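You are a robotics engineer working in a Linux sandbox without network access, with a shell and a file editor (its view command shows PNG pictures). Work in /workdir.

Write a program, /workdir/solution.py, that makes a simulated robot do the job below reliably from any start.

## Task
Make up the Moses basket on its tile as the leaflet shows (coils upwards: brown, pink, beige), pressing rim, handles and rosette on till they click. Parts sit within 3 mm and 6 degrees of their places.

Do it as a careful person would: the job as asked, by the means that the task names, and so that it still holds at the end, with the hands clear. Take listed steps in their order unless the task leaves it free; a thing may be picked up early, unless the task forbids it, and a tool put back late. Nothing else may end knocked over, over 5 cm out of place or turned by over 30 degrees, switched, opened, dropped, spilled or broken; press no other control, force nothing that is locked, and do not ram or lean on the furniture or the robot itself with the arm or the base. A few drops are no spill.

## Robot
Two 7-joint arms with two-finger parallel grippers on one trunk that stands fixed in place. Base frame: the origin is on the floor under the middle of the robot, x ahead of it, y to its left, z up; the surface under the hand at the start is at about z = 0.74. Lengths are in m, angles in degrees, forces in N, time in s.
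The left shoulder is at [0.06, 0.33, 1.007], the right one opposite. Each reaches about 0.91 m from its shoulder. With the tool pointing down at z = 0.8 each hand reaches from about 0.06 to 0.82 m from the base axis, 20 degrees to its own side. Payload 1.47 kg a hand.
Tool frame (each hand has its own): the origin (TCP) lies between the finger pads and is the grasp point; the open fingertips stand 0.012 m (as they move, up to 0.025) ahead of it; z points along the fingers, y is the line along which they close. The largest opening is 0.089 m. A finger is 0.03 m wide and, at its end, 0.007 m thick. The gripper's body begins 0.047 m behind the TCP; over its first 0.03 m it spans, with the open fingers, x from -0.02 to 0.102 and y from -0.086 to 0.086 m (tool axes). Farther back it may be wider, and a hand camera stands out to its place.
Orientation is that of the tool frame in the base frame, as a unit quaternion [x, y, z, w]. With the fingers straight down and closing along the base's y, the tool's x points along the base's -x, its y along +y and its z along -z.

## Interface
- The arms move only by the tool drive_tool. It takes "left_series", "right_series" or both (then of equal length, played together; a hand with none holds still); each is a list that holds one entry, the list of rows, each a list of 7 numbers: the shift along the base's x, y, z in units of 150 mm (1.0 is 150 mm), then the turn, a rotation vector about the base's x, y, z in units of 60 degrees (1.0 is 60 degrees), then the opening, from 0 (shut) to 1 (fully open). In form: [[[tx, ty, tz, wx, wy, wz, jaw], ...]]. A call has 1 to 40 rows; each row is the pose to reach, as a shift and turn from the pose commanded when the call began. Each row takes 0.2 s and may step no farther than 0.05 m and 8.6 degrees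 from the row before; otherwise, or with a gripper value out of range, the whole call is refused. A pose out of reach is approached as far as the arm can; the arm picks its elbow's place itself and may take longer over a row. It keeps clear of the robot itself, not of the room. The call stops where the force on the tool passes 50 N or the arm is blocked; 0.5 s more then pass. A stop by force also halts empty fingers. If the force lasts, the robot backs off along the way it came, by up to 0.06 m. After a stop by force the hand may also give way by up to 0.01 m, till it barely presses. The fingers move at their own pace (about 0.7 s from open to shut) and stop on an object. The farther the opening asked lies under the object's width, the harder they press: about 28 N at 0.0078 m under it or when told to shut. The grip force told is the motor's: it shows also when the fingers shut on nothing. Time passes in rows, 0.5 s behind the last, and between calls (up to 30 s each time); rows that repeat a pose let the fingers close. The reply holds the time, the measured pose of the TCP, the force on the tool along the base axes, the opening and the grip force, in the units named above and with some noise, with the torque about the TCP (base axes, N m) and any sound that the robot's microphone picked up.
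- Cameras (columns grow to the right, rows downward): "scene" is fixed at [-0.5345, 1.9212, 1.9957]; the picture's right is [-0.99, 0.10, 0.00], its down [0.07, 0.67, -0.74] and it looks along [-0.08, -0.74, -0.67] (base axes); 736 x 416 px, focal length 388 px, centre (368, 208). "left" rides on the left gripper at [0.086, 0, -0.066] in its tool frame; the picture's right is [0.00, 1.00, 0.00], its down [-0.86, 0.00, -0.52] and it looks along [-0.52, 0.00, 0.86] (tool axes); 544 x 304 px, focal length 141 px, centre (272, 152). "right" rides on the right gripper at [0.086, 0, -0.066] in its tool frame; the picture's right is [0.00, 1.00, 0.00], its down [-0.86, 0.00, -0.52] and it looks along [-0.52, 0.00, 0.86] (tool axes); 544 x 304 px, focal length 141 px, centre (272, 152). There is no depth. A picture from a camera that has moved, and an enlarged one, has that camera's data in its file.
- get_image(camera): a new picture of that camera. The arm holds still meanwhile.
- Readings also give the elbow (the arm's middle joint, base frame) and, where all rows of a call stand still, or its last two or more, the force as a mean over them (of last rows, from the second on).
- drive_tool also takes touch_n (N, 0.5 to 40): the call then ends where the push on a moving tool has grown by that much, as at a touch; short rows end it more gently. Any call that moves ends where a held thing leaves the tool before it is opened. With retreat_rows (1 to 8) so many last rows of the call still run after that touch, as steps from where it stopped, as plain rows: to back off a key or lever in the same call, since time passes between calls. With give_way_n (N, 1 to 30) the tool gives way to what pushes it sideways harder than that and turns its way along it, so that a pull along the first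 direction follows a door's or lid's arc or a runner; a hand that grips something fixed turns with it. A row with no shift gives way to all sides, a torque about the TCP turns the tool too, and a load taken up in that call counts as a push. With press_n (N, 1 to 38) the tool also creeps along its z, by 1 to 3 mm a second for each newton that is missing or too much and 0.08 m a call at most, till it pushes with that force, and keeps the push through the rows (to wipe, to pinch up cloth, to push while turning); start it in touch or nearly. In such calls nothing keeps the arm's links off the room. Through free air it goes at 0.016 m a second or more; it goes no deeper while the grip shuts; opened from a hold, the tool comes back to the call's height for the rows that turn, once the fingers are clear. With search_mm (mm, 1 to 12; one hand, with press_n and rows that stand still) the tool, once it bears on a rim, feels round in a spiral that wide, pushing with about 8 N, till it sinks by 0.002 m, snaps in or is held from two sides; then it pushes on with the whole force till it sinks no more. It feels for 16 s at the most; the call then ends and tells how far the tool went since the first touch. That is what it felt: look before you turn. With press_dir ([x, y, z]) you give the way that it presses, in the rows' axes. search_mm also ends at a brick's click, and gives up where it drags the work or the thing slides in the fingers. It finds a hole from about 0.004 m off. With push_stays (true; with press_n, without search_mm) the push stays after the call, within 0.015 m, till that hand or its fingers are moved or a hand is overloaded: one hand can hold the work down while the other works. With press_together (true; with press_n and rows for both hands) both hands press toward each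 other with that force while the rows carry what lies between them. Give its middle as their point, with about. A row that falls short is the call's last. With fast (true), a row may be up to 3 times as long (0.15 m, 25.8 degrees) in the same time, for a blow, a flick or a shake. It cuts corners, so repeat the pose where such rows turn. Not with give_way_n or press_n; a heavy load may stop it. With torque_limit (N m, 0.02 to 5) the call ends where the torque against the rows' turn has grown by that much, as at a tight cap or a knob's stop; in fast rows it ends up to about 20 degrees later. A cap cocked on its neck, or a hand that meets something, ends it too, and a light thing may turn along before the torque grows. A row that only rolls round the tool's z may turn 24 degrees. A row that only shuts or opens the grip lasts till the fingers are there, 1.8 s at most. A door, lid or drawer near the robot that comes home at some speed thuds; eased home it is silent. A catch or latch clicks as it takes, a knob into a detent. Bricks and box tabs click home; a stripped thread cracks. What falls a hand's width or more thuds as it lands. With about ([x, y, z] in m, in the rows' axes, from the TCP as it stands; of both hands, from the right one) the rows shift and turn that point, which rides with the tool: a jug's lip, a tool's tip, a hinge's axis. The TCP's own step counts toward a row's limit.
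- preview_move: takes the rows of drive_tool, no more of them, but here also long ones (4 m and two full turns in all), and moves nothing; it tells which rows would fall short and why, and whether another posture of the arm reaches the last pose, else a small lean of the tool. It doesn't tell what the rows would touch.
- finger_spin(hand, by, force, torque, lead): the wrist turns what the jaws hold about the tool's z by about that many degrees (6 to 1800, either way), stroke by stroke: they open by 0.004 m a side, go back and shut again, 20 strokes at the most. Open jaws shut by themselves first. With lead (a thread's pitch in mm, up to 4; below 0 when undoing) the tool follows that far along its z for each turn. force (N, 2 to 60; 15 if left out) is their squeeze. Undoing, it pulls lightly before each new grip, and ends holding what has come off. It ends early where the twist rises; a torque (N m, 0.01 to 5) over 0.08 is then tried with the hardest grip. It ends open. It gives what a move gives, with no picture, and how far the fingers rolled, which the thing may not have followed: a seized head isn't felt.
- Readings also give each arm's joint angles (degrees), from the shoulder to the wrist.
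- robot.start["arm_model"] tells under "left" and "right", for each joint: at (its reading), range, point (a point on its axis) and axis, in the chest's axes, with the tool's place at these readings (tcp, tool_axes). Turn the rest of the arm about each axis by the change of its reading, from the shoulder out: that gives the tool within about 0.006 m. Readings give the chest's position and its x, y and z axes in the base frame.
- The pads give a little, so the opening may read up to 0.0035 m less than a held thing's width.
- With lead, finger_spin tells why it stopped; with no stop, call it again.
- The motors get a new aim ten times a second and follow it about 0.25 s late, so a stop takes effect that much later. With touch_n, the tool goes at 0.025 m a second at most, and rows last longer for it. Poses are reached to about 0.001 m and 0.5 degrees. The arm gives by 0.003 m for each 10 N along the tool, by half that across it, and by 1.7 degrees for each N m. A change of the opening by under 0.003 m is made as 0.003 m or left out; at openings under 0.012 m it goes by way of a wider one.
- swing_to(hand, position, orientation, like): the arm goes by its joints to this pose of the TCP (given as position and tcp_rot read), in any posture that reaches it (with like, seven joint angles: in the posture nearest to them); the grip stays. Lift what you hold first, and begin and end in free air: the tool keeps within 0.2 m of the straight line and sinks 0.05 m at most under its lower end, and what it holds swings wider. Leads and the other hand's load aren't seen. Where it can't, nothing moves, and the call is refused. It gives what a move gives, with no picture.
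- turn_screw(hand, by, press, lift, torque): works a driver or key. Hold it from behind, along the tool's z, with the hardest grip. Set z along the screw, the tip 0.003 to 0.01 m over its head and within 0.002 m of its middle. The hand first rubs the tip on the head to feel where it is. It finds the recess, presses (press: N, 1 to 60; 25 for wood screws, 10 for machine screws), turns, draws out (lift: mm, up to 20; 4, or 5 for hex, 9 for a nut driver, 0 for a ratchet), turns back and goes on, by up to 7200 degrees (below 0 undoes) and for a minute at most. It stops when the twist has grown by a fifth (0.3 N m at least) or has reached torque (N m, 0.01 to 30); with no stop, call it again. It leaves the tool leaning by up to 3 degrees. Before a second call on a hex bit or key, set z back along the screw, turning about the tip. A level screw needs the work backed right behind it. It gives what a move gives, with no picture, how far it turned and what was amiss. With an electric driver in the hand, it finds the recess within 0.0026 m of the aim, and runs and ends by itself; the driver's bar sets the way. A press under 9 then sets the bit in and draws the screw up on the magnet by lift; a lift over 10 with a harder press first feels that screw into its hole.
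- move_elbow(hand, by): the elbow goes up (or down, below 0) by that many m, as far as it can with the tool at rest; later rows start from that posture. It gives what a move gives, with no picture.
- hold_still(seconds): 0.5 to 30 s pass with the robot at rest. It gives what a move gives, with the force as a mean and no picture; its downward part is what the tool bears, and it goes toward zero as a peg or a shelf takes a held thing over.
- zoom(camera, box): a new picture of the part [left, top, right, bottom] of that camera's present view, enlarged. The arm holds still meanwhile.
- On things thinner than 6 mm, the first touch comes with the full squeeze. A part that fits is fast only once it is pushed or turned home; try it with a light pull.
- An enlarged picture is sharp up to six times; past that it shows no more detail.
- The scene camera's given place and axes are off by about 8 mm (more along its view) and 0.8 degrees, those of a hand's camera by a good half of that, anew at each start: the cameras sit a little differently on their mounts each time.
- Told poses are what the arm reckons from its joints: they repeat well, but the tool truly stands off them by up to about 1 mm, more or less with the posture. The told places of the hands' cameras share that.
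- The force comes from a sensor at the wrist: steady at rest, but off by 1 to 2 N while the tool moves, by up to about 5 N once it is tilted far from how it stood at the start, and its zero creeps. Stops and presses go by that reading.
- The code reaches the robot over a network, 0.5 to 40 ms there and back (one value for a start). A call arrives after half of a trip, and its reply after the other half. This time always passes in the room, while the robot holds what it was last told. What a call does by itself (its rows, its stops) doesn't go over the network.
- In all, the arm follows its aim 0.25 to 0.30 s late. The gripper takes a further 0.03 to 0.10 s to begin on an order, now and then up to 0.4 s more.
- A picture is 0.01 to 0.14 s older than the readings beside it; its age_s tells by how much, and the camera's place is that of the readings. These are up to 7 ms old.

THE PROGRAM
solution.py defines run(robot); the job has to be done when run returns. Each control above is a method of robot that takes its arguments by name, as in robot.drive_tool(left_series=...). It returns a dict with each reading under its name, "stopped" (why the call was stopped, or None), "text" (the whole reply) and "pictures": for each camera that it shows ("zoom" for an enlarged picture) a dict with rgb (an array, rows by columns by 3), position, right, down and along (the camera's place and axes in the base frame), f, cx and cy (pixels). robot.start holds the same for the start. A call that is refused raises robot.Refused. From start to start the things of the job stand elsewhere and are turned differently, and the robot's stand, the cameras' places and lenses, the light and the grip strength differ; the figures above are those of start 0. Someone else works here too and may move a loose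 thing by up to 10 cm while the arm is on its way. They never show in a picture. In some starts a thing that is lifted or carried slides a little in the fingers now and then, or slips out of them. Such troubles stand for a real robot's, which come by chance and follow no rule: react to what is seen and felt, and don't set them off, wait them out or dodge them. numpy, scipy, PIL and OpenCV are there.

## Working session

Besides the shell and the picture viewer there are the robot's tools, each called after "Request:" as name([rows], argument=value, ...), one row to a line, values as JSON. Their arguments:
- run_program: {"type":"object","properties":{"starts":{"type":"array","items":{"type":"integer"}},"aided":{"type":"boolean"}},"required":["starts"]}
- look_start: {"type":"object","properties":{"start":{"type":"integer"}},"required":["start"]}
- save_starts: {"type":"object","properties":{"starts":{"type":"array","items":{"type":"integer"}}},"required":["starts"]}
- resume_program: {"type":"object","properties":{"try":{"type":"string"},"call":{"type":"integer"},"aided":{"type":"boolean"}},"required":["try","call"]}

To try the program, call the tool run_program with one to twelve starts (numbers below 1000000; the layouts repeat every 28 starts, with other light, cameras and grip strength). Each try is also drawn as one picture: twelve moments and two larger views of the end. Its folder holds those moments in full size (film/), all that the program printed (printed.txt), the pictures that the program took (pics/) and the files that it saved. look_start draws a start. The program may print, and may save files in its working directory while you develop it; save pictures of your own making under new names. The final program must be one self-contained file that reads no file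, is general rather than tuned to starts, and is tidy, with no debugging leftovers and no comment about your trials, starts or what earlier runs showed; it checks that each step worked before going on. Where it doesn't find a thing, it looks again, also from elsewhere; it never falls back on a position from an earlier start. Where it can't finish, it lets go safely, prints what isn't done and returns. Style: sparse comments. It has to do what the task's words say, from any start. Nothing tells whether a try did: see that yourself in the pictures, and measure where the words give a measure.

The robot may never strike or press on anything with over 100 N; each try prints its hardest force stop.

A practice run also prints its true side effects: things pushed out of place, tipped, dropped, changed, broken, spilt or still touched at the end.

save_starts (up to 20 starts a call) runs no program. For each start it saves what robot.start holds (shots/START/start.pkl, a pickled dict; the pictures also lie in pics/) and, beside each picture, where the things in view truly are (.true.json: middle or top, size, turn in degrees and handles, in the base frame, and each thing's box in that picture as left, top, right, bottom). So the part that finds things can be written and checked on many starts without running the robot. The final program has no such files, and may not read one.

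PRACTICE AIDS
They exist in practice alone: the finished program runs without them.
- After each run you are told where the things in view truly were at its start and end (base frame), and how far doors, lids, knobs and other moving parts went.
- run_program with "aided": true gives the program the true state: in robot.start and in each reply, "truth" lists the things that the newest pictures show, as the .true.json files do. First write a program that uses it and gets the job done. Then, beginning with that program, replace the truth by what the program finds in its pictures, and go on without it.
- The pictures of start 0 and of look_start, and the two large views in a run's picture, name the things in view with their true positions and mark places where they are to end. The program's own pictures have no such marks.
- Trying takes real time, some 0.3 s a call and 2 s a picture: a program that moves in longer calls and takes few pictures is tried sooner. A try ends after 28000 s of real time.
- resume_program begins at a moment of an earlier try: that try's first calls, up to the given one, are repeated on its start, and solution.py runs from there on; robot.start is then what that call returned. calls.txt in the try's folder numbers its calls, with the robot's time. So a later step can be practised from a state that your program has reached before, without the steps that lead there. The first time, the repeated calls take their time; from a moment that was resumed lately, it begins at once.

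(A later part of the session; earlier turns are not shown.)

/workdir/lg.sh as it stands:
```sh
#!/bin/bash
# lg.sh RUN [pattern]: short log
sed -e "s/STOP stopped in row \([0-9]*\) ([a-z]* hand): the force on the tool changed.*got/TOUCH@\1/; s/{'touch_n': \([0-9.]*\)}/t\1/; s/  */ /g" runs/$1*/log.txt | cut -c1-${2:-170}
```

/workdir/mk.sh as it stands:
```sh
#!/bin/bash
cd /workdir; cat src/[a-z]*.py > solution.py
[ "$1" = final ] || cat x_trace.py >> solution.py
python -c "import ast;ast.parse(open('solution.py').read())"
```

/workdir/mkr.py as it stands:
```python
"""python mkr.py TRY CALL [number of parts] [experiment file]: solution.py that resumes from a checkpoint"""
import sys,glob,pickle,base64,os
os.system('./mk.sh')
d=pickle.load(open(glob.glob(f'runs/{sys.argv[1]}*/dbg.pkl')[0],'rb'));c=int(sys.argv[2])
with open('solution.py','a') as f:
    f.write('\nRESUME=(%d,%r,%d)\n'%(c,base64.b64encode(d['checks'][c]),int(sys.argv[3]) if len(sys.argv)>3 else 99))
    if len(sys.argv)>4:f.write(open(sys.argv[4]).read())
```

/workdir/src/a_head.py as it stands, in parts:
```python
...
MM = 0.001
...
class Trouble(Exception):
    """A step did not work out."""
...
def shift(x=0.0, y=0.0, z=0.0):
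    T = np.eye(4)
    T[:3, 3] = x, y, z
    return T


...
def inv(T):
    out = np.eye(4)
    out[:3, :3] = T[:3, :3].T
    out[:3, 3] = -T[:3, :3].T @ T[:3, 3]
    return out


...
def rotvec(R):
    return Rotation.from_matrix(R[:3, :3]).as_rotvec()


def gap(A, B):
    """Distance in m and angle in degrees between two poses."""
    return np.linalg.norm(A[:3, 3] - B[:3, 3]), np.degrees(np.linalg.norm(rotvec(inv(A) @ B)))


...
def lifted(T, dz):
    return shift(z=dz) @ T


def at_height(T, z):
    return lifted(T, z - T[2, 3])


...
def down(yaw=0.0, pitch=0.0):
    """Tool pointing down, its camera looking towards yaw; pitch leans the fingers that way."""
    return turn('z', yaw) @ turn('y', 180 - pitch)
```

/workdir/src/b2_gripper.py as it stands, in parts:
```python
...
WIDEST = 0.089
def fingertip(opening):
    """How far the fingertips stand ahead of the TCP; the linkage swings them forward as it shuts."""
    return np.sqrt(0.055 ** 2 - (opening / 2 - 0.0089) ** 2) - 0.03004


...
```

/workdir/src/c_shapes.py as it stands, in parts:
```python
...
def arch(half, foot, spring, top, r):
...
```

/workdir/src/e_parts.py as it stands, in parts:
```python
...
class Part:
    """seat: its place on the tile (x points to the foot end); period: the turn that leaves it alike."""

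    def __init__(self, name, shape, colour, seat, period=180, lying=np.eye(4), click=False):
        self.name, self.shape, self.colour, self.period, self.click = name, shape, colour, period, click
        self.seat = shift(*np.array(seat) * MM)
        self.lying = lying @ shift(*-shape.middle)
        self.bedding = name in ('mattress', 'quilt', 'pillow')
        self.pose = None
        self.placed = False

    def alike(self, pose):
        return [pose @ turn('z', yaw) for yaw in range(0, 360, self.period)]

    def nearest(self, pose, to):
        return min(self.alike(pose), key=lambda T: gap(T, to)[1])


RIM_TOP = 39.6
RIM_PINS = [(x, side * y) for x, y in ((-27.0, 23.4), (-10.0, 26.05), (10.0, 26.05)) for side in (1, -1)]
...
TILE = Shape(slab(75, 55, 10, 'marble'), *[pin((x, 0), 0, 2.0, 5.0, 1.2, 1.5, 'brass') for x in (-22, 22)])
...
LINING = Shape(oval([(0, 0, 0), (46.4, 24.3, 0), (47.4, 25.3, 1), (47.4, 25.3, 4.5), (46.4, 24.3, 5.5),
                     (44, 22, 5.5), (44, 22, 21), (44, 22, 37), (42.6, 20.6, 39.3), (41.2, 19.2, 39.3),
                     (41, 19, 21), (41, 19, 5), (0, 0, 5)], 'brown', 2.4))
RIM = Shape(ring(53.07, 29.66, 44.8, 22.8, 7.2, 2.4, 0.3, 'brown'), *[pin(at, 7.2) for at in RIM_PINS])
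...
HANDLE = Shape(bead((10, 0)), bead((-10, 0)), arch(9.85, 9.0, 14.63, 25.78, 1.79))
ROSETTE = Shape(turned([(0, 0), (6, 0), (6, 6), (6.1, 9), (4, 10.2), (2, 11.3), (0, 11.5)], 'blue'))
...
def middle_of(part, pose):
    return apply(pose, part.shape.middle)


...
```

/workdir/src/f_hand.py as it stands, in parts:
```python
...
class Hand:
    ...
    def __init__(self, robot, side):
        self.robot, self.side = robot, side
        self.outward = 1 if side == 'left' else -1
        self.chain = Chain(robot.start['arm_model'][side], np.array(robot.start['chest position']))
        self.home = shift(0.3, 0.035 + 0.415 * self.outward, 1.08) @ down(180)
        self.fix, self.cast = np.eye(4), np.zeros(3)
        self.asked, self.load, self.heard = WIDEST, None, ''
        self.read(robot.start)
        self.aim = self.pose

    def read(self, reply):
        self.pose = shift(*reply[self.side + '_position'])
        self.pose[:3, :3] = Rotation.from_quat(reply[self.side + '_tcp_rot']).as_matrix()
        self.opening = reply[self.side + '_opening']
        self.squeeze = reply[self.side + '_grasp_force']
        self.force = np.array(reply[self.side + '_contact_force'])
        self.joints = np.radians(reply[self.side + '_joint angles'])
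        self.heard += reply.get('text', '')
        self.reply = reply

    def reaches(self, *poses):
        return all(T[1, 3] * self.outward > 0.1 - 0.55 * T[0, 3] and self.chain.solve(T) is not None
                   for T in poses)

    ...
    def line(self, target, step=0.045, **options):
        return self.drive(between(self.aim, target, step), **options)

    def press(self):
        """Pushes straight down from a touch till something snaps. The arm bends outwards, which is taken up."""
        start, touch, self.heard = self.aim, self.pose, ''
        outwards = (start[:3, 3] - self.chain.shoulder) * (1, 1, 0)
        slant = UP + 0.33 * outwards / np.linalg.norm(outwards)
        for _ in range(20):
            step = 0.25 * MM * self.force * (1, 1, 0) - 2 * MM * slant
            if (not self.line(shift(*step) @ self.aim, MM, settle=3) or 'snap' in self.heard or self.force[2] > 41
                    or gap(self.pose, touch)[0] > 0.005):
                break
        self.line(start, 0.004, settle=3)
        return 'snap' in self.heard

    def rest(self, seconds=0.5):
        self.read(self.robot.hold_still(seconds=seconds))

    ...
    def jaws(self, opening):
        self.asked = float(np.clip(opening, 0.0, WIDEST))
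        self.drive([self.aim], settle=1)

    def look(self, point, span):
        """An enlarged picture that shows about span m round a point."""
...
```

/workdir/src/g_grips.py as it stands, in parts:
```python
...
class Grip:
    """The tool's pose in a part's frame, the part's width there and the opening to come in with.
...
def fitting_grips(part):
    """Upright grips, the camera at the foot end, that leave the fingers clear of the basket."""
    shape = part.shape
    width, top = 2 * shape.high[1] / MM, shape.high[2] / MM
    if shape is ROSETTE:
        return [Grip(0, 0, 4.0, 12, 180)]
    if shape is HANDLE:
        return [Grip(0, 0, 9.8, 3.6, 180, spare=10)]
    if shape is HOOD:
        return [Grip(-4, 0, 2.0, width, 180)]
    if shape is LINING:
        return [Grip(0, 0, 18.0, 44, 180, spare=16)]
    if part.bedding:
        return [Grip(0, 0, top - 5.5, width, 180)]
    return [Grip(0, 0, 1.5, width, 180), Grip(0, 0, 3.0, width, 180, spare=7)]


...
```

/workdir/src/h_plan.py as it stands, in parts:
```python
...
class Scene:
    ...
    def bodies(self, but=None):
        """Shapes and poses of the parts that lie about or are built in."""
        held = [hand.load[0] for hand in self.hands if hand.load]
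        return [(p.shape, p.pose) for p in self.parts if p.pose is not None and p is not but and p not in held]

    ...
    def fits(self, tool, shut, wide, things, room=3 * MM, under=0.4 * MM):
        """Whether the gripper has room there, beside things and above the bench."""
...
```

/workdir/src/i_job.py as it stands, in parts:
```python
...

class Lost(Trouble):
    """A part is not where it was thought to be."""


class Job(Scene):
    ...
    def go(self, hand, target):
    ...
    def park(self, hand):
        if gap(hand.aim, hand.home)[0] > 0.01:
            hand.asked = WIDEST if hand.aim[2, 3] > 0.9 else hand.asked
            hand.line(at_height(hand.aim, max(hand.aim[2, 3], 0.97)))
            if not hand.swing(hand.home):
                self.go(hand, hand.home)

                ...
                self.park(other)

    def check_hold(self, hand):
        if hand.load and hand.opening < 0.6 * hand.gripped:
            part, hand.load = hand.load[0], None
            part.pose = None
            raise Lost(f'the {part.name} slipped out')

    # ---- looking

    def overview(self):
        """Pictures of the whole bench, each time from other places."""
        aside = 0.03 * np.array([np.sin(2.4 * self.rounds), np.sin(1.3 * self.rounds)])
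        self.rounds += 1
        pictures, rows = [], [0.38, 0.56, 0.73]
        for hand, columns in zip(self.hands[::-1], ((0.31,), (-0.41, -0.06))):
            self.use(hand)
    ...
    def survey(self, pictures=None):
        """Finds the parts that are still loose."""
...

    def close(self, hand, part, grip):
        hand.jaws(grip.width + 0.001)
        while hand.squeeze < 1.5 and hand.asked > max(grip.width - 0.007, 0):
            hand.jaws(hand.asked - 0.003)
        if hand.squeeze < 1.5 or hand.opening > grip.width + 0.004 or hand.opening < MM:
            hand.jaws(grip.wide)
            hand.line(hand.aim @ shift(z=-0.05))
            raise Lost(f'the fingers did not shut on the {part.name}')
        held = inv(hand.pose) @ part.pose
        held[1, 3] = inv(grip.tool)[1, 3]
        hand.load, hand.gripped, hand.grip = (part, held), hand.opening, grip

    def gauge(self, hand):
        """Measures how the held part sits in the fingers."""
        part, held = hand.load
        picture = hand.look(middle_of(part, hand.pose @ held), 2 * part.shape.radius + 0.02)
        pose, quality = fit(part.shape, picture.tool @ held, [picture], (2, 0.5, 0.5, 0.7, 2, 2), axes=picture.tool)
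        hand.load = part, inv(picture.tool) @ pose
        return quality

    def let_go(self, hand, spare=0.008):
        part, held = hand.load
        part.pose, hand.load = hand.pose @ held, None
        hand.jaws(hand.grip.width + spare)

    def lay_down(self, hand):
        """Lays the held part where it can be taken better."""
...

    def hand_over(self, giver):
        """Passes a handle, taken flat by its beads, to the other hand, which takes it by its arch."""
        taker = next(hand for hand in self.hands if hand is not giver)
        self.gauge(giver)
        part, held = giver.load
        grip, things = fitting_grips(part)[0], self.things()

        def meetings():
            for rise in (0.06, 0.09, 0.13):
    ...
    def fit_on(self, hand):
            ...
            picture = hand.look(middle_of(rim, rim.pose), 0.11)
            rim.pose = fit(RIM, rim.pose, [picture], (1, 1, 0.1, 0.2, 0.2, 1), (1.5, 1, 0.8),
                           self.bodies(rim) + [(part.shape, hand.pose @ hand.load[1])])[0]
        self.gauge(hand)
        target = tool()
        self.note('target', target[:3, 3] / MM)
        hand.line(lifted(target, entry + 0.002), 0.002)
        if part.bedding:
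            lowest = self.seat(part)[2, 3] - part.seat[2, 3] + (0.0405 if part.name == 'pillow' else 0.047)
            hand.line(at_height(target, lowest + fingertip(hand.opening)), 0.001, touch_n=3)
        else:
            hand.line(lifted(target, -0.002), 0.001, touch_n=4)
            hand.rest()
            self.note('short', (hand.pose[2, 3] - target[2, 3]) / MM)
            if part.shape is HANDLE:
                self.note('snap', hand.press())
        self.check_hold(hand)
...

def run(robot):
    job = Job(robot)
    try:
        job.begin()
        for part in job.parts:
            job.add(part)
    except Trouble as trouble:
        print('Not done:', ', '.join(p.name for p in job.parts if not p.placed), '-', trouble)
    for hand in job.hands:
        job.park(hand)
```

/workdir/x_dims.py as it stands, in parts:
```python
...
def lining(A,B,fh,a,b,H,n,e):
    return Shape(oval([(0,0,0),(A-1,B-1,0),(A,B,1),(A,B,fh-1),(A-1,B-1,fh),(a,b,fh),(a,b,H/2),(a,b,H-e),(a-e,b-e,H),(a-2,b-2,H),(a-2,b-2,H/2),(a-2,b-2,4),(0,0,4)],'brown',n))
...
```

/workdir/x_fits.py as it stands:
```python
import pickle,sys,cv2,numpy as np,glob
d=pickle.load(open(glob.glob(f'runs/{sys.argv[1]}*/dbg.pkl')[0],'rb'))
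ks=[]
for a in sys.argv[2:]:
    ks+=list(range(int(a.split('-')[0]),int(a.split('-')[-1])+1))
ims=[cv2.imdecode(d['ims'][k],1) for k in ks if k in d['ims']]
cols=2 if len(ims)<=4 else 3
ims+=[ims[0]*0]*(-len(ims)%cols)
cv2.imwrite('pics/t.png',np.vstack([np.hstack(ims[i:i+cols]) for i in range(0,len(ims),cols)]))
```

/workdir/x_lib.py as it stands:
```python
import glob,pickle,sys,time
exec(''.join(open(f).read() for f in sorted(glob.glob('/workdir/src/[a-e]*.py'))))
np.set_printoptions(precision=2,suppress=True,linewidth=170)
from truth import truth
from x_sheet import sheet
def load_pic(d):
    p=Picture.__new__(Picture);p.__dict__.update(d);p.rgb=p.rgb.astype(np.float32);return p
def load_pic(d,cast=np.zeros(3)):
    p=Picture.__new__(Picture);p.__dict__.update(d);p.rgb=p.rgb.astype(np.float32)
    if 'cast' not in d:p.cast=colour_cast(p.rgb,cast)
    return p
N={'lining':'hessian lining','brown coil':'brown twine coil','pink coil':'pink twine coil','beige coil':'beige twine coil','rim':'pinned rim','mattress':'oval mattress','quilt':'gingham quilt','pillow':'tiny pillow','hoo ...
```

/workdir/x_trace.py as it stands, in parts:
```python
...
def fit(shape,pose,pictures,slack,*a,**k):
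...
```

```bash
cd /workdir && ./lg.sh 022 | sed -n '/#300 /,/#308 /p'; python x_fits.py 022 12 20 26 27 28 36
```

```text
 #300 480.7s drive l 8 [550.4 -2.7 829. ] F [0.2 0.1 0.3] op 24.5/5 
 #301 482.7s drive l 7 t3 [550.5 -3.3 824.2] F [ 0.4 -0.2 0.7] op 24.5/5 TOUCH@7 
 #302 483.9s drive l 2 [550.4 -3.3 824. ] F [ 0.2 0.1 -0.1] op 31.6/0 
 #303 485.9s drive l 7 [550.3 -3.1 869.5] F [ 0.3 0.1 -0.5] op 31.6/0 
 #304 487.2s drive l 2 [550.3 -3.1 869.3] F [ 0.3 -0.1 0.4] op 88.7/0 
 fit027 follow_tile (550.4 -29.1 758.8 y-90.0 t0.0) d [-0.08 -0.17 -0. ] [ 0. 0. -0.1] q 0.68
 fit028 inspect (550.7 -3.9 782.1 y-89.9 t0.1) d [ 0.46 0.02 -0. ] [0. 0. 0.26] q 0.05
 NOTE seated pillow [ 0.46 0.02 -0. ] [0. 0. 0.26] 0.05389221556886228
== add hood #306
 take hood #306
 plan hood (712.7 -361.7 748.8 y-62.0 t4.0) ('right', 'pitch', 0.0, 'width 54.9', True)
 #307 489.0s drive l 5 [550.5 -3.2 970.5] F [ 0.3 -0.2 0.1] op 88.4/0 
 #309 495.5s drive r 18 [ 709.4 -356.3 861.9] F [-0.4 0.1 -0.1] op 88.7/0 
 fit029 refine (713.0 -361.4 749.6 y-61.0 t5.0) d [-0.04 -0.41 0.77] [-1.23 -0.84 0.98] q 0.81
 plan hood (713.0 -361.4 749.6 y-61.0 t5.0) ('right', 'pitch', 12, 'width 54.9', False)
 #311 497.2s drive r 4 [ 715.9 -363.6 815.2] F [-0.4 0. -0.1] op 66.6/0 
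 fit030 refine (713.2 -361.7 750.1 y-61.1 t3.9) d [ 0.41 -0.03 0.47] [ 0.59 1.02 -0.03] q 0.83
 fit031 refine (713.0 -361.5 750.1 y-61.1 t4.8) d [-0.2 -0.06 -0.03] [-0.61 -0.84 -0.04] q 0.82
 #313 498.2s drive r 1 [ 715.8 -363.7 809.9] F [-0.6 -0.1 0. ] op 66.6/0 
 #314 501.6s drive r 14 t5 [ 712.8 -359.6 775.4] F [-0.4 0. -0.2] op 66.6/0 
 #315 502.7s drive r 2 [ 712.7 -359.8 775.6] F [-0.5 0.1 -0.1] op 55.8/0 
 #316 503.7s drive r 2 [ 712.7 -359.7 775.6] F [-0.4 0.1 -0.1] op 54.7/5 
 #317 505.4s drive r 6 [ 713.1 -360. 806.1] F [-0.7 0. -0.3] op 54.7/5 
 lay_down right #317
 fit032 gauge (714.3 -362.0 780.3 y-61.0 t3.4) d [ 1.07 0.02 -0.89] [0.14 1.48 0.12] q 0.75
 held off by [2.63 0. 0.42] [-0. -1.82 -0.33]
 #319 508.5s drive r 12 [ 707.6 -339.8 787.6] F [-0.5 -0.1 0. ] op 54.7/5 
 #320 512.1s drive r 15 t3 [ 707.6 -340. 776.3] F [-1.1 0.3 2.4] op 54.7/4 
 #321 513.3s drive r 2 [ 707.7 -339.7 775.4] F [-0.5 -0.1 0.2] op 63.2/0 
 #322 515.0s drive r 6 [ 707.3 -339.9 835.7] F [-0.2 -0.1 0. ] op 63.2/0 
 take hood #322
 plan hood (711.3 -340.0 748.8 y0.0 t4.0) ('right', 'pitch', 0.0, 'width 54.9', True)
 #323 517.0s drive r 6 [ 705.8 -340.2 862.2] F [-0.2 0. -0.3] op 88.7/0 
 fit033 refine (709.6 -339.4 749.7 y0.9 t4.9) d [ 0.18 -0.03 0.85] [-0.84 -0.86 -1.09] q 0.83
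 plan hood (709.6 -339.4 749.7 y0.9 t4.9) ('right', 'pitch', 0.0, 'width 54.9', True)
 #325 518.7s drive r 4 [ 698.8 -338.1 815.6] F [-0.4 -0.1 -0.3] op 66.6/0 
 fit034 refine (710.1 -339.1 750.7 y0.9 t4.3) d [0.62 0.29 0.91] [ 0.58 0.59 -0.04] q 0.84
 fit035 refine (710.0 -339.2 750.7 y1.0 t4.5) d [-0.11 -0.18 0.03] [-0.87 -0.07 0.17] q 0.87
 #327 519.7s drive r 1 [ 701.5 -337.9 810.5] F [-0.4 0.1 -0.2] op 66.6/0 
 #328 523.3s drive r 15 t5 [ 703.8 -338.3 774.2] F [-0.3 0. -0.2] op 66.6/0 
 #329 524.4s drive r 2 [ 703.7 -338.2 774.2] F [-0.4 0.1 -0.3] op 56.1/0 
 #330 525.4s drive r 2 [ 703.7 -338.2 774.2] F [-0.4 0. -0.2] op 54.7/4 
 #331 527.1s drive r 6 [ 703.9 -338.7 804.2] F [-0.4 0.1 -0.5] op 54.7/4 
 fit_on right #331
 #332 531.2s drive r 17 [551. 2.7 846.2] F [-0.3 0. -0.2] op 54.7/4 
 #333 532.4s drive r 3 [550.6 1.8 836.3] F [-0.3 0. -0.2] op 54.7/5 
 fit036 follow_tile (550.4 -29.0 758.8 y-90.1 t0.0) d [-0.1 -0.05 0. ] [ 0. -0. -0.11] q 0.56
 NOTE LOST the tile has moved
Traceback (most recent call last):
 File "solution.py", line 1582, in run
 try:(_resume if 'RESUME' in globals() else _run)(_Robot(robot))
 ~~~~~~~~~~~~~~~~~~~~~~~~~~~~~~~~~~~~~~~~~~~~^^^^^^^^^^^^^^^
 File "solution.py", line 1554, in _resume
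 for p in [p for p in j.parts if not p.placed][:RESUME[2]]:j.add(p)
 ~~~~~^^^
 File "solution.py", line 1562, in g
 r=f(self,*a,**k)
 File "solution.py", line 1473, in add
 self.fit_on(self.hand_over(hand) if part.shape is HANDLE else hand)
 ~~~~~~~~~~~^^^^^^^^^^^^^^^^^^^^^^^^^^^^^^^^^^^^^^^^^^^^^^^^^^^^^^^^
 File "solution.py", line 1562, in g
 r=f(self,*a,**k)
 File "solution.py", line 1419, in fit_on
 self.follow_tile(hand)
 ~~~~~~~~~~~~~~~~^^^^^^
 File "solution.py", line 1401, in follow_tile
 raise Lost('the tile has moved')
<run_path>.Lost: the tile has moved

END cpu 6 clock 532.4 calls 334
```

View /workdir/pics/t.png

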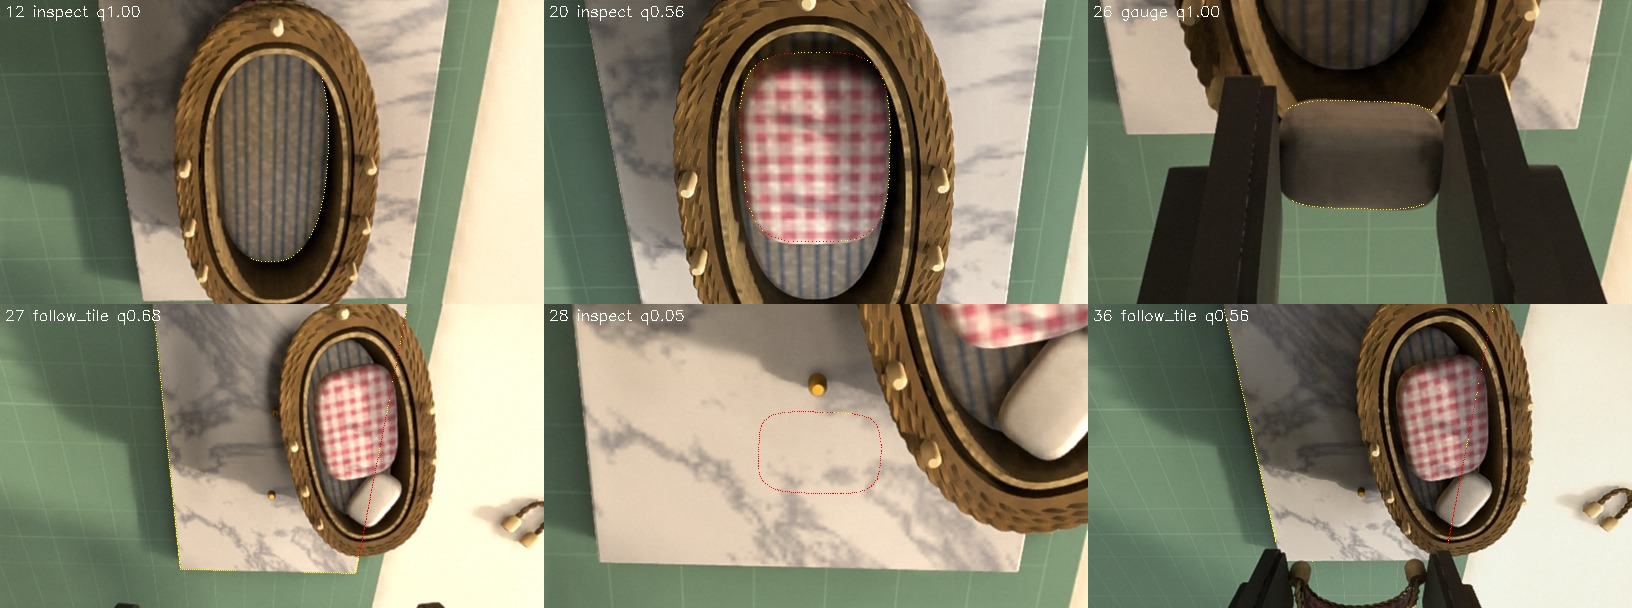

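```bash
cd /workdir
sed -i "s/(0.0405 if part.name == 'pillow' else 0.047)/0.047/" src/i_job.py
cat > lq.sh <<'EOF'
#!/bin/bash
# lq.sh RUN: log without the uneventful moves
./lg.sh $1 $2 | grep -v "drive . [0-9]* \[.*F \[ *-\?0\.[0-9]* *-\?0\.[0-9]* *-\?0\.[0-9]* *\] op [0-9.]*/0 *$" | grep -v "^ *File\|^ *~\|^ *\^"
EOF
chmod +x lq.sh; python mkr.py 022 294 9
```

```text
(no output)
```

Request:
resume_program(try="022_start17", call=294)

```text
start 17: the program ran to its end; ended at 509 s after 25 calls; force stops 1, the hardest at 50 N; side effects: none; picture: runs/023_start17/film.png
truly, at the start (base frame, m): hessian lining middle [0.52, 0.118, 0.768], turned 144.0 degrees; brown twine coil middle [0.451, -0.331, 0.75], turned -169.0 degrees; pink twine coil middle [0.625, 0.145, 0.753], turned -90.0 degrees; beige twine coil middle [0.62, -0.205, 0.753], turned -90.0 degrees; oval mattress middle [0.724, 0.092, 0.758], turned -127.0 degrees; tiny pillow middle [0.668, 0.334, 0.754], turned -179.0 degrees; gingham quilt middle [0.726, -0.236, 0.753], turned -5.0 degrees; gingham hood middle [0.707, -0.352, 0.765], turned -61.0 degrees; pinned rim middle [0.67, -0.03, 0.756], turned -90.0 degrees; twine handle middle [0.386, 0.013, 0.743], turned -36.0 degrees; twine handle middle [0.527, -0.129, 0.752], turned 140.0 degrees; small marble tile middle [0.55, -0.03, 0.756], turned -90.0 degrees; green project board middle [0.635, -0.03, 0.747], turned -90.0 degrees
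truly, at the end (base frame, m): hessian lining middle [0.55, -0.03, 0.778], turned -90.0 degrees; brown twine coil middle [0.55, -0.03, 0.768], turned 91.0 degrees; pink twine coil middle [0.551, -0.03, 0.777], turned 90.0 degrees; beige twine coil middle [0.55, -0.03, 0.786], turned 90.0 degrees; gingham hood middle [0.699, -0.342, 0.765], turned -6.0 degrees; pinned rim middle [0.55, -0.03, 0.798], turned -90.0 degrees; twine handle middle [0.386, 0.013, 0.743], turned -36.0 degrees; twine handle middle [0.527, -0.129, 0.752], turned 140.0 degrees; green project board middle [0.635, -0.03, 0.747], turned -90.0 degrees; moses leaflet middle [0.907, -0.067, 0.873], turned -89.0 degrees; small marble tile middle [0.55, -0.03, 0.756], turned -90.0 degrees
placed][:RESUME[2]]:j.add(p)
                                                              ~~~~~^^^
  File "solution.py", line 1562, in g
    r=f(self,*a,**k)
  File "solution.py", line 1471, in add
    self.lay_down(hand)
    ~~~~~~~~~~~~~^^^^^^
  File "solution.py", line 1562, in g
    r=f(self,*a,**k)
  File "solution.py", line 1343, in lay_down
    self.go(hand, lifted(tool, 0.012))
    ~~~~~~~^^^^^^^^^^^^^^^^^^^^^^^^^^^
  File "solution.py", line 1130, in go
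    raise Trouble(f'the {hand.side} arm did not get where it should')
<run_path>.Trouble: the right arm did not get where it should
```

```bash
cd /workdir && ./lq.sh 023 | grep -v "refine\|plan"
```

```text
 fit_on left #294
 #295 477.1s drive l 16 [550.4 -3.1 851.4] F [0.3 0.1 0. ] op 22.1/0 ['stops so far: 1, the hardest at 50 N']
 #296 478.3s drive l 3 [549.7 -3.7 841.5] F [0.1 0. 0.2] op 22.1/0 ['stops so far: 1, the hardest at 50 N']
 fit001 follow_tile (550.6 -28.8 758.8 y-89.9 t0.0) d [ 0.07 0.46 -0. ] [-0. 0. 0.08] q 0.99
 fit002 fit_on (550.5 -29.1 791.0 y-90.2 t0.5) d [-0.07 -0.53 0.01] [-0.01 -0.02 -0.09] q 0.88
 fit003 gauge (550.5 -3.9 811.6 y-90.0 t0.2) d [ 1.32 0.01 -0.07] [-0.03 0.09 -0.23] q 0.19
 held off by [ 1.06 0.01 -0.08] [ 0.06 -0.05 0.1 ]
 NOTE target [550.88 -2.11 811.4 ]
 #300 480.7s drive l 8 [550.6 -2.2 830. ] F [0.1 0.2 0.2] op 22.1/0 ['stops so far: 1, the hardest at 50 N']
 #301 482.1s drive l 4 t3 [550.6 -2.1 830.9] F [0.1 0. 0.3] op 22.1/0 ['stops so far: 1, the hardest at 50 N']
 #302 483.3s drive l 2 [550.6 -2.1 830.9] F [ 0.2 -0.2 0.5] op 32.0/0 ['stops so far: 1, the hardest at 50 N']
 #303 485.2s drive l 7 [550. -2.3 876.1] F [0.2 0.1 0.2] op 32.0/0 ['stops so far: 1, the hardest at 50 N']
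 #304 486.6s drive l 2 [550.1 -2.2 875.8] F [ 0. -0.2 0.1] op 88.4/0 ['stops so far: 1, the hardest at 50 N']
 fit004 follow_tile (550.6 -29.1 758.8 y-89.9 t0.0) d [ 0.32 0.02 -0. ] [0. 0. 0.] q 0.98
 fit005 inspect (551.4 -4.9 782.1 y-89.6 t0.1) d [ 1.4 0.61 -0.01] [ 0.01 -0. 0.49] q 0.42
 NOTE seated pillow [ 1.4 0.61 -0.01] [ 0.01 -0. 0.49] 0.42011834319526625
== add hood #306
 take hood #306
 #307 488.4s drive l 5 [550.6 -2.3 970.6] F [ 0. -0.3 0.2] op 88.7/0 ['stops so far: 1, the hardest at 50 N']
 #309 494.9s drive r 18 [ 709.6 -357.5 861.1] F [-0.3 0.1 -0.2] op 88.7/0 ['stops so far: 1, the hardest at 50 N']
 #311 496.6s drive r 4 [ 716. -364.6 814. ] F [-0.4 0.1 -0.1] op 66.6/0 ['stops so far: 1, the hardest at 50 N']
 #313 498.5s drive r 1 [ 716.1 -364.4 808.7] F [-0.5 0. -0.2] op 66.6/0 ['stops so far: 1, the hardest at 50 N']
 #314 502.6s drive r 14 t5 [ 713. -360.1 774.8] F [-0.4 -0.1 -0.1] op 66.6/0 ['stops so far: 1, the hardest at 50 N']
 #315 503.8s drive r 2 [ 713.5 -360.4 775. ] F [-0.6 -0.5 0.9] op 55.8/0 ['stops so far: 1, the hardest at 50 N']
 #316 504.8s drive r 2 [ 713.2 -360.4 775. ] F [-0.8 -0.1 0.5] op 54.7/4 ['stops so far: 1, the hardest at 50 N']
 #317 506.6s drive r 6 [ 713.2 -360.5 804.8] F [-0.4 0.1 -0.3] op 54.7/4 ['stops so far: 1, the hardest at 50 N']
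 lay_down right #317
 fit009 gauge (713.8 -360.8 779.0 y-60.6 t2.7) d [-0.08 -0.01 -0.55] [0.19 2.17 0.17] q 0.68
 held off by [ 0.71 -0.03 0.28] [-0.13 -2.24 -0.2 ]
 #319 509.3s drive r 12 [ 709.9 -340. 786.2] F [-0.5 -0.1 0. ] op 52.7/0 STOP stopped in row 12 (right hand): the held thing left the tool; the commanded pose is now the 
Traceback (most recent call last):
<run_path>.Trouble: the right arm did not get where it should

END cpu 2 clock 509.3 calls 319
```

```bash
cd /workdir
python - <<'EOF'
import cv2,numpy as np
a=cv2.imread('pics/d_ros.png');b=cv2.imread('pics/leaf2.png');print(a.shape,b.shape)
a=cv2.resize(a,None,fx=.6,fy=.6);b=cv2.resize(b,None,fx=a.shape[1]/b.shape[1],fy=a.shape[1]/b.shape[1])
cv2.imwrite('pics/t.png',np.vstack([a,b]))
EOF
cat t_plan.py
```

```text
(1368, 1632, 3) (608, 1088, 3)
from x_lib import *
exec(''.join(open(f).read() for f in sorted(glob.glob('/workdir/src/[f-h]*.py'))))
class R: pass
def scene(s):
    r=R();r.start=pickle.load(open(f'shots/{s}/start.pkl','rb'));tr=truth(s);c=tr['small marble tile']['centre']
    sc=Scene([Hand(r,'right'),Hand(r,'left')])
    bx=.085 if c[0]<.57 else .07
    sc.bench=Bench(level(c[0]+bx,c[1],.749,-90),level(c[0],c[1],.759,-90));tr=dict(tr)
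    for p in sc.parts:
        k=[k for k in tr if k.startswith(N[p.name])]
        if k:
            t=tr.pop(k[0]);p.pose=sc.bench.rest(p,np.array(t['centre'][:2]),t['yaw']);p.tt=t['tilt']
    return sc
if __name__=='__main__':
  for s in map(int,sys.argv[1:]):
    sc=scene(s);out=[];t=time.time()
    for p in sc.parts:
        if p.pose is not None:
            w=sc.plan(p)
            out.append(p.name[:5]+':'+('NONE(%.2f %.2f t%.0f/%d)'%(*p.pose[:2,3],tilt_of(p.pose),p.tt) if w is None else w[0].side[0].upper()+('' if w[3] else '~%d/%.0f'%(w[2].pitch,w[2].width*1000))))
        p.pose=sc.seat(p);p.placed=True
    print(s,' '.join(out),'%.0fs'%(time.time()-t),flush=True)
```

View /workdir/pics/t.png

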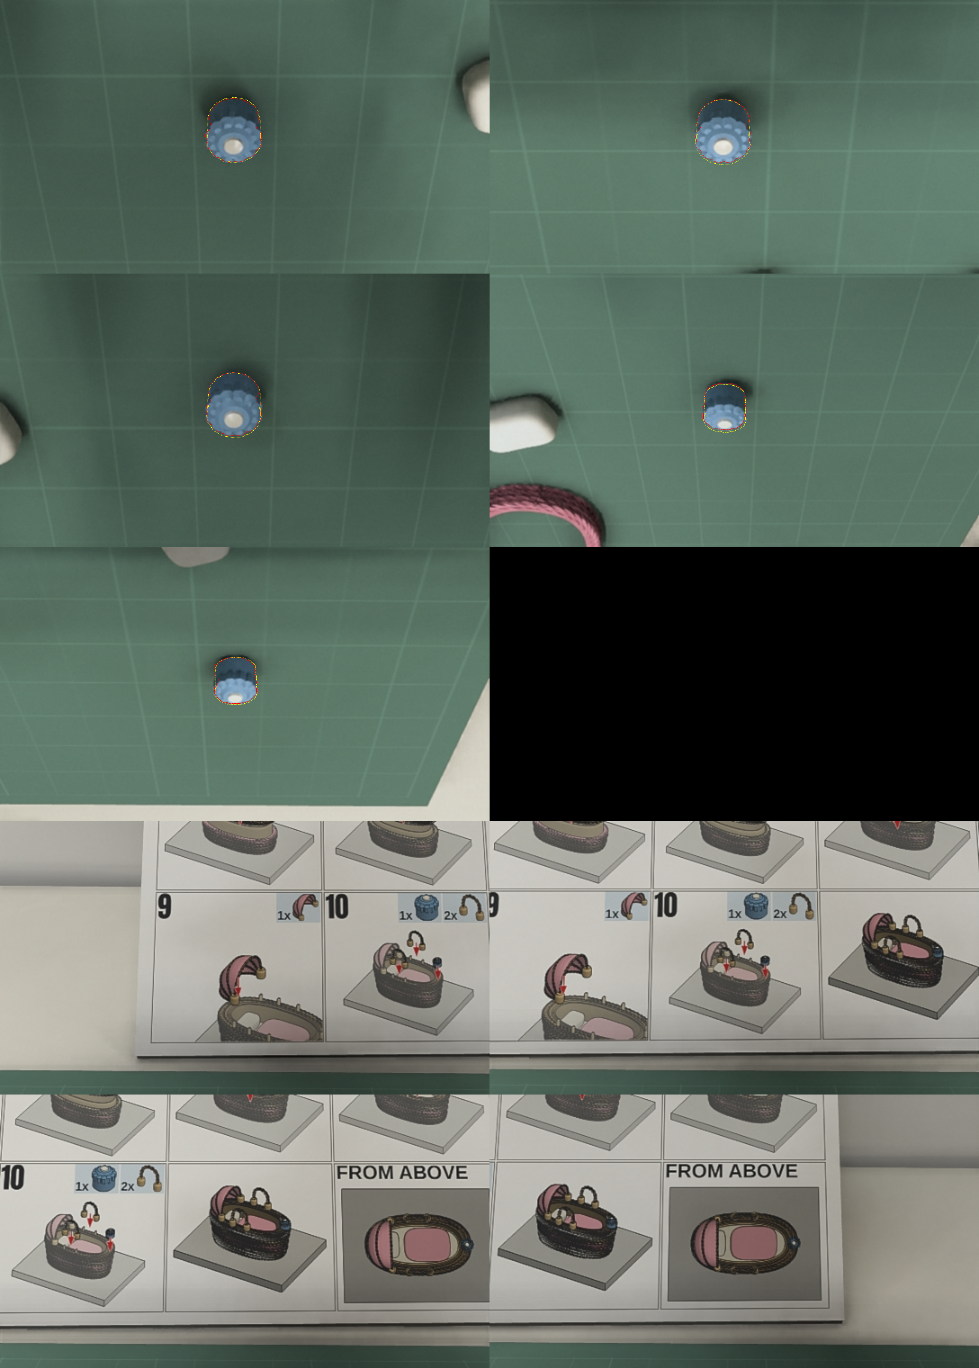

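```bash
cd /workdir && python - <<'EOF'
def sub(f,a,b,n=1):
    s=open(f).read();assert s.count(a)>=1,(f,a);open(f,'w').write(s.replace(a,b) if n==0 else s.replace(a,b,n))
e='src/e_parts.py'
sub(e,"""        self.pose = None
        self.placed = False
""","""        guide = 5.0 if shape is LINING else LINING_TOP if seat[2] < RIM_TOP else PIN_TOP
        self.entry = (guide - seat[2]) * MM
        self.pose = None
        self.placed = False
""")
sub(e,'RIM_TOP = 39.6','LINING_TOP, RIM_TOP, PIN_TOP = 39.5, 39.6, 45.7')
sub(e,'''    """seat: its place on the tile (x points to the foot end); period: the turn that leaves it alike."""''',
'''    """seat: its place on the tile (x points to the foot end); period: the turn that leaves it alike;
    entry: how far above its seat it meets the pins or the lining."""''')
f='src/f_hand.py'
sub(f,"""            if (not self.line(shift(*step) @ self.aim, MM, settle=3) or 'snap' in self.heard or self.force[2] > 41
                    or gap(self.pose, touch)[0] > 0.005):
                break
        self.line(start, 0.004, settle=3)
        return 'snap' in self.heard
""","""            if self.snapped or not self.line(shift(*step) @ self.aim, MM, settle=3) or self.force[2] > 41:
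                break
            slid = self.pose[:3, 3] - touch[:3, 3]
            if np.linalg.norm(slid[:2]) > 0.003 or slid[2] < -0.008:
                break
        self.line(at_height(start, self.pose[2, 3]), 0.004, settle=3)
""")
sub(f,"start, touch, self.heard = self.aim, self.pose, ''","start, touch = self.aim, self.pose")
sub(f,"self.asked, self.load, self.heard = WIDEST, None, ''","self.asked, self.load, self.snapped, self.slipped = WIDEST, None, False, False")
sub(f,"        self.heard += reply.get('text', '')\n","        self.snapped |= any(word in reply.get('text', '') for word in ('snap', 'click'))\n        self.slipped |= 'left the tool' in (reply.get('stopped') or '')\n")
sub(f,"    def press(self):",'''    def creep(self, target, step=0.002):
        """Goes down to a pose, taking up on the way what the arm stands off sideways; gives that share."""
        self.line(lifted(target, 0.003), step)
        self.line(shift(*(target - self.pose)[:2, 3] * 0.7) @ target, step)
        return shift(*(self.aim - target)[:2, 3])

    def press(self):''')
j='src/i_job.py'
s=open(j).read()
a=s.index('    def check_hold(');b=s.index('    # ---- looking')
s=s[:a]+'''    def check_hold(self, hand):
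        if hand.load and (hand.slipped or hand.squeeze < 0.5):
            (part, held), hand.load = hand.load, None
            part.pose = hand.pose @ held
            raise Lost(f'the {part.name} slipped out')

'''+s[b:]
a=s.index('    def close(');b=s.index('    def let_go(')
s=s[:a]+'''    def close(self, hand, part, grip):
        hand.jaws(grip.width + 0.0015)
        while hand.squeeze < 4 and hand.asked > max(grip.width - 0.006, 0):
            hand.jaws(hand.asked - 0.0035)
        if hand.squeeze < 1.5 or hand.opening > grip.width + 0.003 or hand.opening < MM:
            hand.jaws(grip.wide)
            hand.line(hand.aim @ shift(z=-0.05))
            raise Lost(f'the fingers did not shut on the {part.name}')
        held = inv(hand.pose) @ part.pose
        held[1, 3] = inv(grip.tool)[1, 3]
        hand.load, hand.grip, hand.slipped = (part, held), grip, False

    def gauge(self, hand):
        """Measures how the held part sits in the fingers, where it may have slid."""
        self.check_hold(hand)
        part, held = hand.load
        picture = hand.look(middle_of(part, hand.pose @ held), 2 * part.shape.radius + 0.025)
        tool = picture.tool
        pose, quality = fit(part.shape, tool @ held, [picture], (2, 0.5, 0.7, 0.7, 2, 2), axes=tool)
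        slid, better = fit(part.shape, pose, [picture], (4, 0.5, 3, 1.5, 8, 4), (7, 4, 2.5, 1.5, 1, 0.8), axes=tool)
        if better > quality + 0.08:
            pose, quality = slid, better
        hand.load = part, inv(tool) @ pose
        return quality

'''+s[b:]
a=s.index('    def hand_over(');b=s.index('def run(')
s=s[:a]+'''    def meeting(self, giver, taker):
        """Where one hand can hold out a handle, and the handle's pose there."""
        part, held = giver.load
        grip, things = fitting_grips(part)[0], self.things()
        for rise, x, y, yaw in itertools.product((0.06, 0.09, 0.13), (0.40, 0.44, 0.36), (0, 0.08, -0.08),
                                                 (0, 20, -20)):
            give = shift(x, y, self.bench.table + rise) @ down(yaw - 90 * giver.outward, 35)
            for pose in part.alike(give @ held):
                take = pose @ grip.tool
                if (giver.reaches(give) and taker.reaches(take, take @ shift(z=-0.08))
                        and self.fits(give, 0.028, 0.04, things, 0.01, 0.01)
                        and self.fits(take, 0.0, 0.02, things, 0.01, 0.01)):
                    return give, pose
        raise Lost('there is no room to pass a handle over')

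    def hand_over(self, giver):
        """Passes a handle, taken flat by its beads, to the other hand, which takes it by its arch."""
        taker = next(hand for hand in self.hands if hand is not giver)
        self.gauge(giver)
        part = giver.load[0]
        grip = fitting_grips(part)[0]
        give, pose = self.meeting(giver, taker)
        self.go(giver, give)
        taker.asked = 0.06
        self.go(taker, lifted(pose @ grip.tool @ shift(z=-0.08), 0.1))
        taker.line(pose @ grip.tool @ shift(z=-0.04))
        try:
            giver.rest()
            self.gauge(giver)
            pose = part.nearest(giver.pose @ giver.load[1], pose)
            picture = taker.look(middle_of(part, pose), 0.05)
            seen, quality = fit(HANDLE, pose, [picture], (1, 1, 1, 1, 1, 1), only=('brown',))
            part.pose = seen if quality > 0.7 else pose
            taker.asked, tool = grip.wide, part.pose @ grip.tool
            taker.line(tool @ shift(z=-0.022))
            taker.line(tool, 0.002, touch_n=3)
            self.close(taker, part, grip)
        except Lost:
            taker.line(taker.aim @ shift(z=-0.04))
            self.park(taker)
            raise
        self.let_go(giver, 0.012)
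        giver.line(giver.aim @ shift(z=-0.05), 0.02)
        self.park(giver)
        return taker

    # ---- fitting a part

    def follow(self, hand):
        """Measures the tile and the basket anew with this hand's camera."""
        built = [part for part in self.parts if part.placed]
        held = [(hand.load[0].shape, hand.pose @ hand.load[1])] if hand.load else []
        tile = self.bench.tile
        pose, quality = fit(TILE, tile, [hand.look(tile[:3, 3], 0.16)], (3, 3, 0.01, 0.01, 0.01, 2),
                            others=[(p.shape, p.pose) for p in built] + held, only=('marble',))
        if quality < 0.6:
            raise Lost('the tile has moved')
        self.bench.tile = pose
        for part in built:
            part.pose = pose @ inv(tile) @ part.pose
        if built:
            base = built[4 if len(built) > 4 else 0]
            old, picture = base.pose, hand.look(middle_of(base, base.pose), 0.11)
            pose, quality = fit(base.shape, old, [picture], (1, 1, 0.05, 0.1, 0.1, 1.5), (1.5, 1, 0.8),
                                self.bodies(base) + held)
            if quality > 0.55:
                for part in built:
                    part.pose = pose @ inv(old) @ part.pose

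    def fitting_pose(self, hand):
        """The tool's pose with the held part on its seat."""
        part, held = hand.load
        seat = self.seat(part)
        return min((T @ inv(held) for T in part.alike(seat)), key=lambda T: gap(T, seat @ down(180))[1])

    def fit_on(self, hand):
        part = hand.load[0]
        self.go(hand, lifted(self.fitting_pose(hand), part.entry + (0.022 if part.bedding else 0.014)))
        hand.snapped = False
        for count, miss in enumerate(SEARCH):
            if count % 5 == 0:
                hand.line(lifted(self.fitting_pose(hand), part.entry + (0.014 if part.bedding else 0.007)), 0.005)
                self.follow(hand)
                self.gauge(hand)
            if self.lower(hand, shift(*miss) @ self.fitting_pose(hand)):
                break
        else:
            raise Lost(f'the {part.name} does not go on')
        if part.shape is HANDLE:
            hand.press()
        self.let_go(hand)
        part.pose, part.placed = self.seat(part), True
        hand.line(lifted(hand.aim, 0.045), 0.008)
        self.inspect(hand, part)
        if part.click:
            self.press_home(hand, part)

    def lower(self, hand, target):
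        """Lowers the held part onto its seat; tells whether it went on, and lifts it off again if not."""
        part = hand.load[0]
        start, end = lifted(target, part.entry + 0.002), lifted(target, -0.002)
        if part.bedding:
            end = at_height(target, self.bench.tile[2, 3] + (PIN_TOP + 1.5) * MM + fingertip(hand.opening))
            start = at_height(start, max(start[2, 3], end[2, 3] + MM))
        end = hand.creep(start) @ end
        for _ in range(3):
            arrived = hand.line(end, MM, touch_n=2.5)
            self.check_hold(hand)
            short = hand.pose[2, 3] - target[2, 3]
            self.note('short', short / MM, 'of', part.entry / MM, 'off', (hand.pose - target)[:2, 3] / MM)
            if arrived or short < 0.0025:
                return True
            if short > part.entry - 0.0025:
                hand.line(at_height(hand.aim, start[2, 3] + 0.002), 0.002)
                return False
            end = shift(*np.clip(0.6 * hand.force[:2], -0.7, 0.7) * MM) @ end
            hand.line(at_height(end, hand.aim[2, 3] + MM))
        return True

    def press_home(self, hand, part):
        """Presses on a part with the fingertips till it clicks; the rim is pressed on its four middle pins."""
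        grip = {RIM: Grip(0, 0, 13.7, 45, 180), ROSETTE: Grip(0, 0, 11.5, 0, 180)}.get(part.shape)
        for _ in range(3):
            if hand.snapped:
                return
            if part.shape is HANDLE:
                grip = fitting_grips(part)[0]
            tool = min((T @ grip.tool for T in part.alike(part.pose)), key=lambda T: gap(T, hand.aim)[1])
            hand.asked = grip.wide if part.shape is HANDLE else grip.width
            hand.line(lifted(tool, 0.025))
            end = hand.creep(lifted(tool, 0.004), 0.004) @ lifted(tool, -0.003)
            if not hand.line(end, 0.0007, touch_n=3) or part.shape is HANDLE:
                if part.shape is HANDLE:
                    hand.jaws(0.0)
                hand.press()
                if part.shape is HANDLE:
                    hand.jaws(grip.wide)
            hand.line(lifted(hand.aim, 0.04), 0.008)
            self.inspect(hand, part)
        if not hand.snapped:
            print(f'The {part.name} was not heard to click.')

    def inspect(self, hand, part):
        """Checks that a part lies on its seat."""
        hand.jaws(WIDEST)
        part.placed = False
        self.follow(hand)
        seat = self.seat(part)
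        picture = hand.look(middle_of(part, seat), 2 * part.shape.radius + 0.02)
        others = [(p.shape, p.pose) for p in self.parts if p.placed] + [(TILE, self.bench.tile)]
        pose, quality = fit(part.shape, seat, [picture], (2, 2, 0.3, 0.5, 0.5, 3), others=others)
        self.note('seated', part.name, (inv(seat) @ pose)[:3, 3] / MM, np.degrees(rotvec(inv(seat) @ pose)), quality)
        part.pose, part.placed = pose, True

    def note(self, *words):
        pass

    def add(self, part):
        for _ in range(8):
            try:
                for hand in self.hands:
                    if hand.load:
                        self.lay_down(hand)
                if part.pose is None:
                    raise Lost(f'the {part.name} was not found')
                hand, ready = self.take(part)
                if ready:
                    return self.fit_on(self.hand_over(hand) if part.shape is HANDLE else hand)
            except Lost as trouble:
                self.note('LOST', trouble)
                if not any(hand.load for hand in self.hands):
                    self.survey()
        raise Trouble(f'the {part.name} could not be fitted')


'''+s[b:]
s=s.replace('''class Lost(''','''SEARCH = [(0, 0)] + [(r * MM * np.cos(a), r * MM * np.sin(a)) for r, first in ((1.0, 0), (1.0, 45), (2.0, 0))
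                     for a in np.radians(first + np.array([90, 270, 0, 180]))]


class Lost(''',1)
open(j,'w').write(s)
sub('src/g_grips.py','Grip(0, 0, 9.8, 3.6, 180, spare=10)','Grip(0, 0, 10.8, 3.6, 180, spare=10)')
EOF
./mk.sh; grep -n "heard\|gripped" src/*.py x_trace.py
```

```text
src/i_job.py:393:            print(f'The {part.name} was not heard to click.')
```

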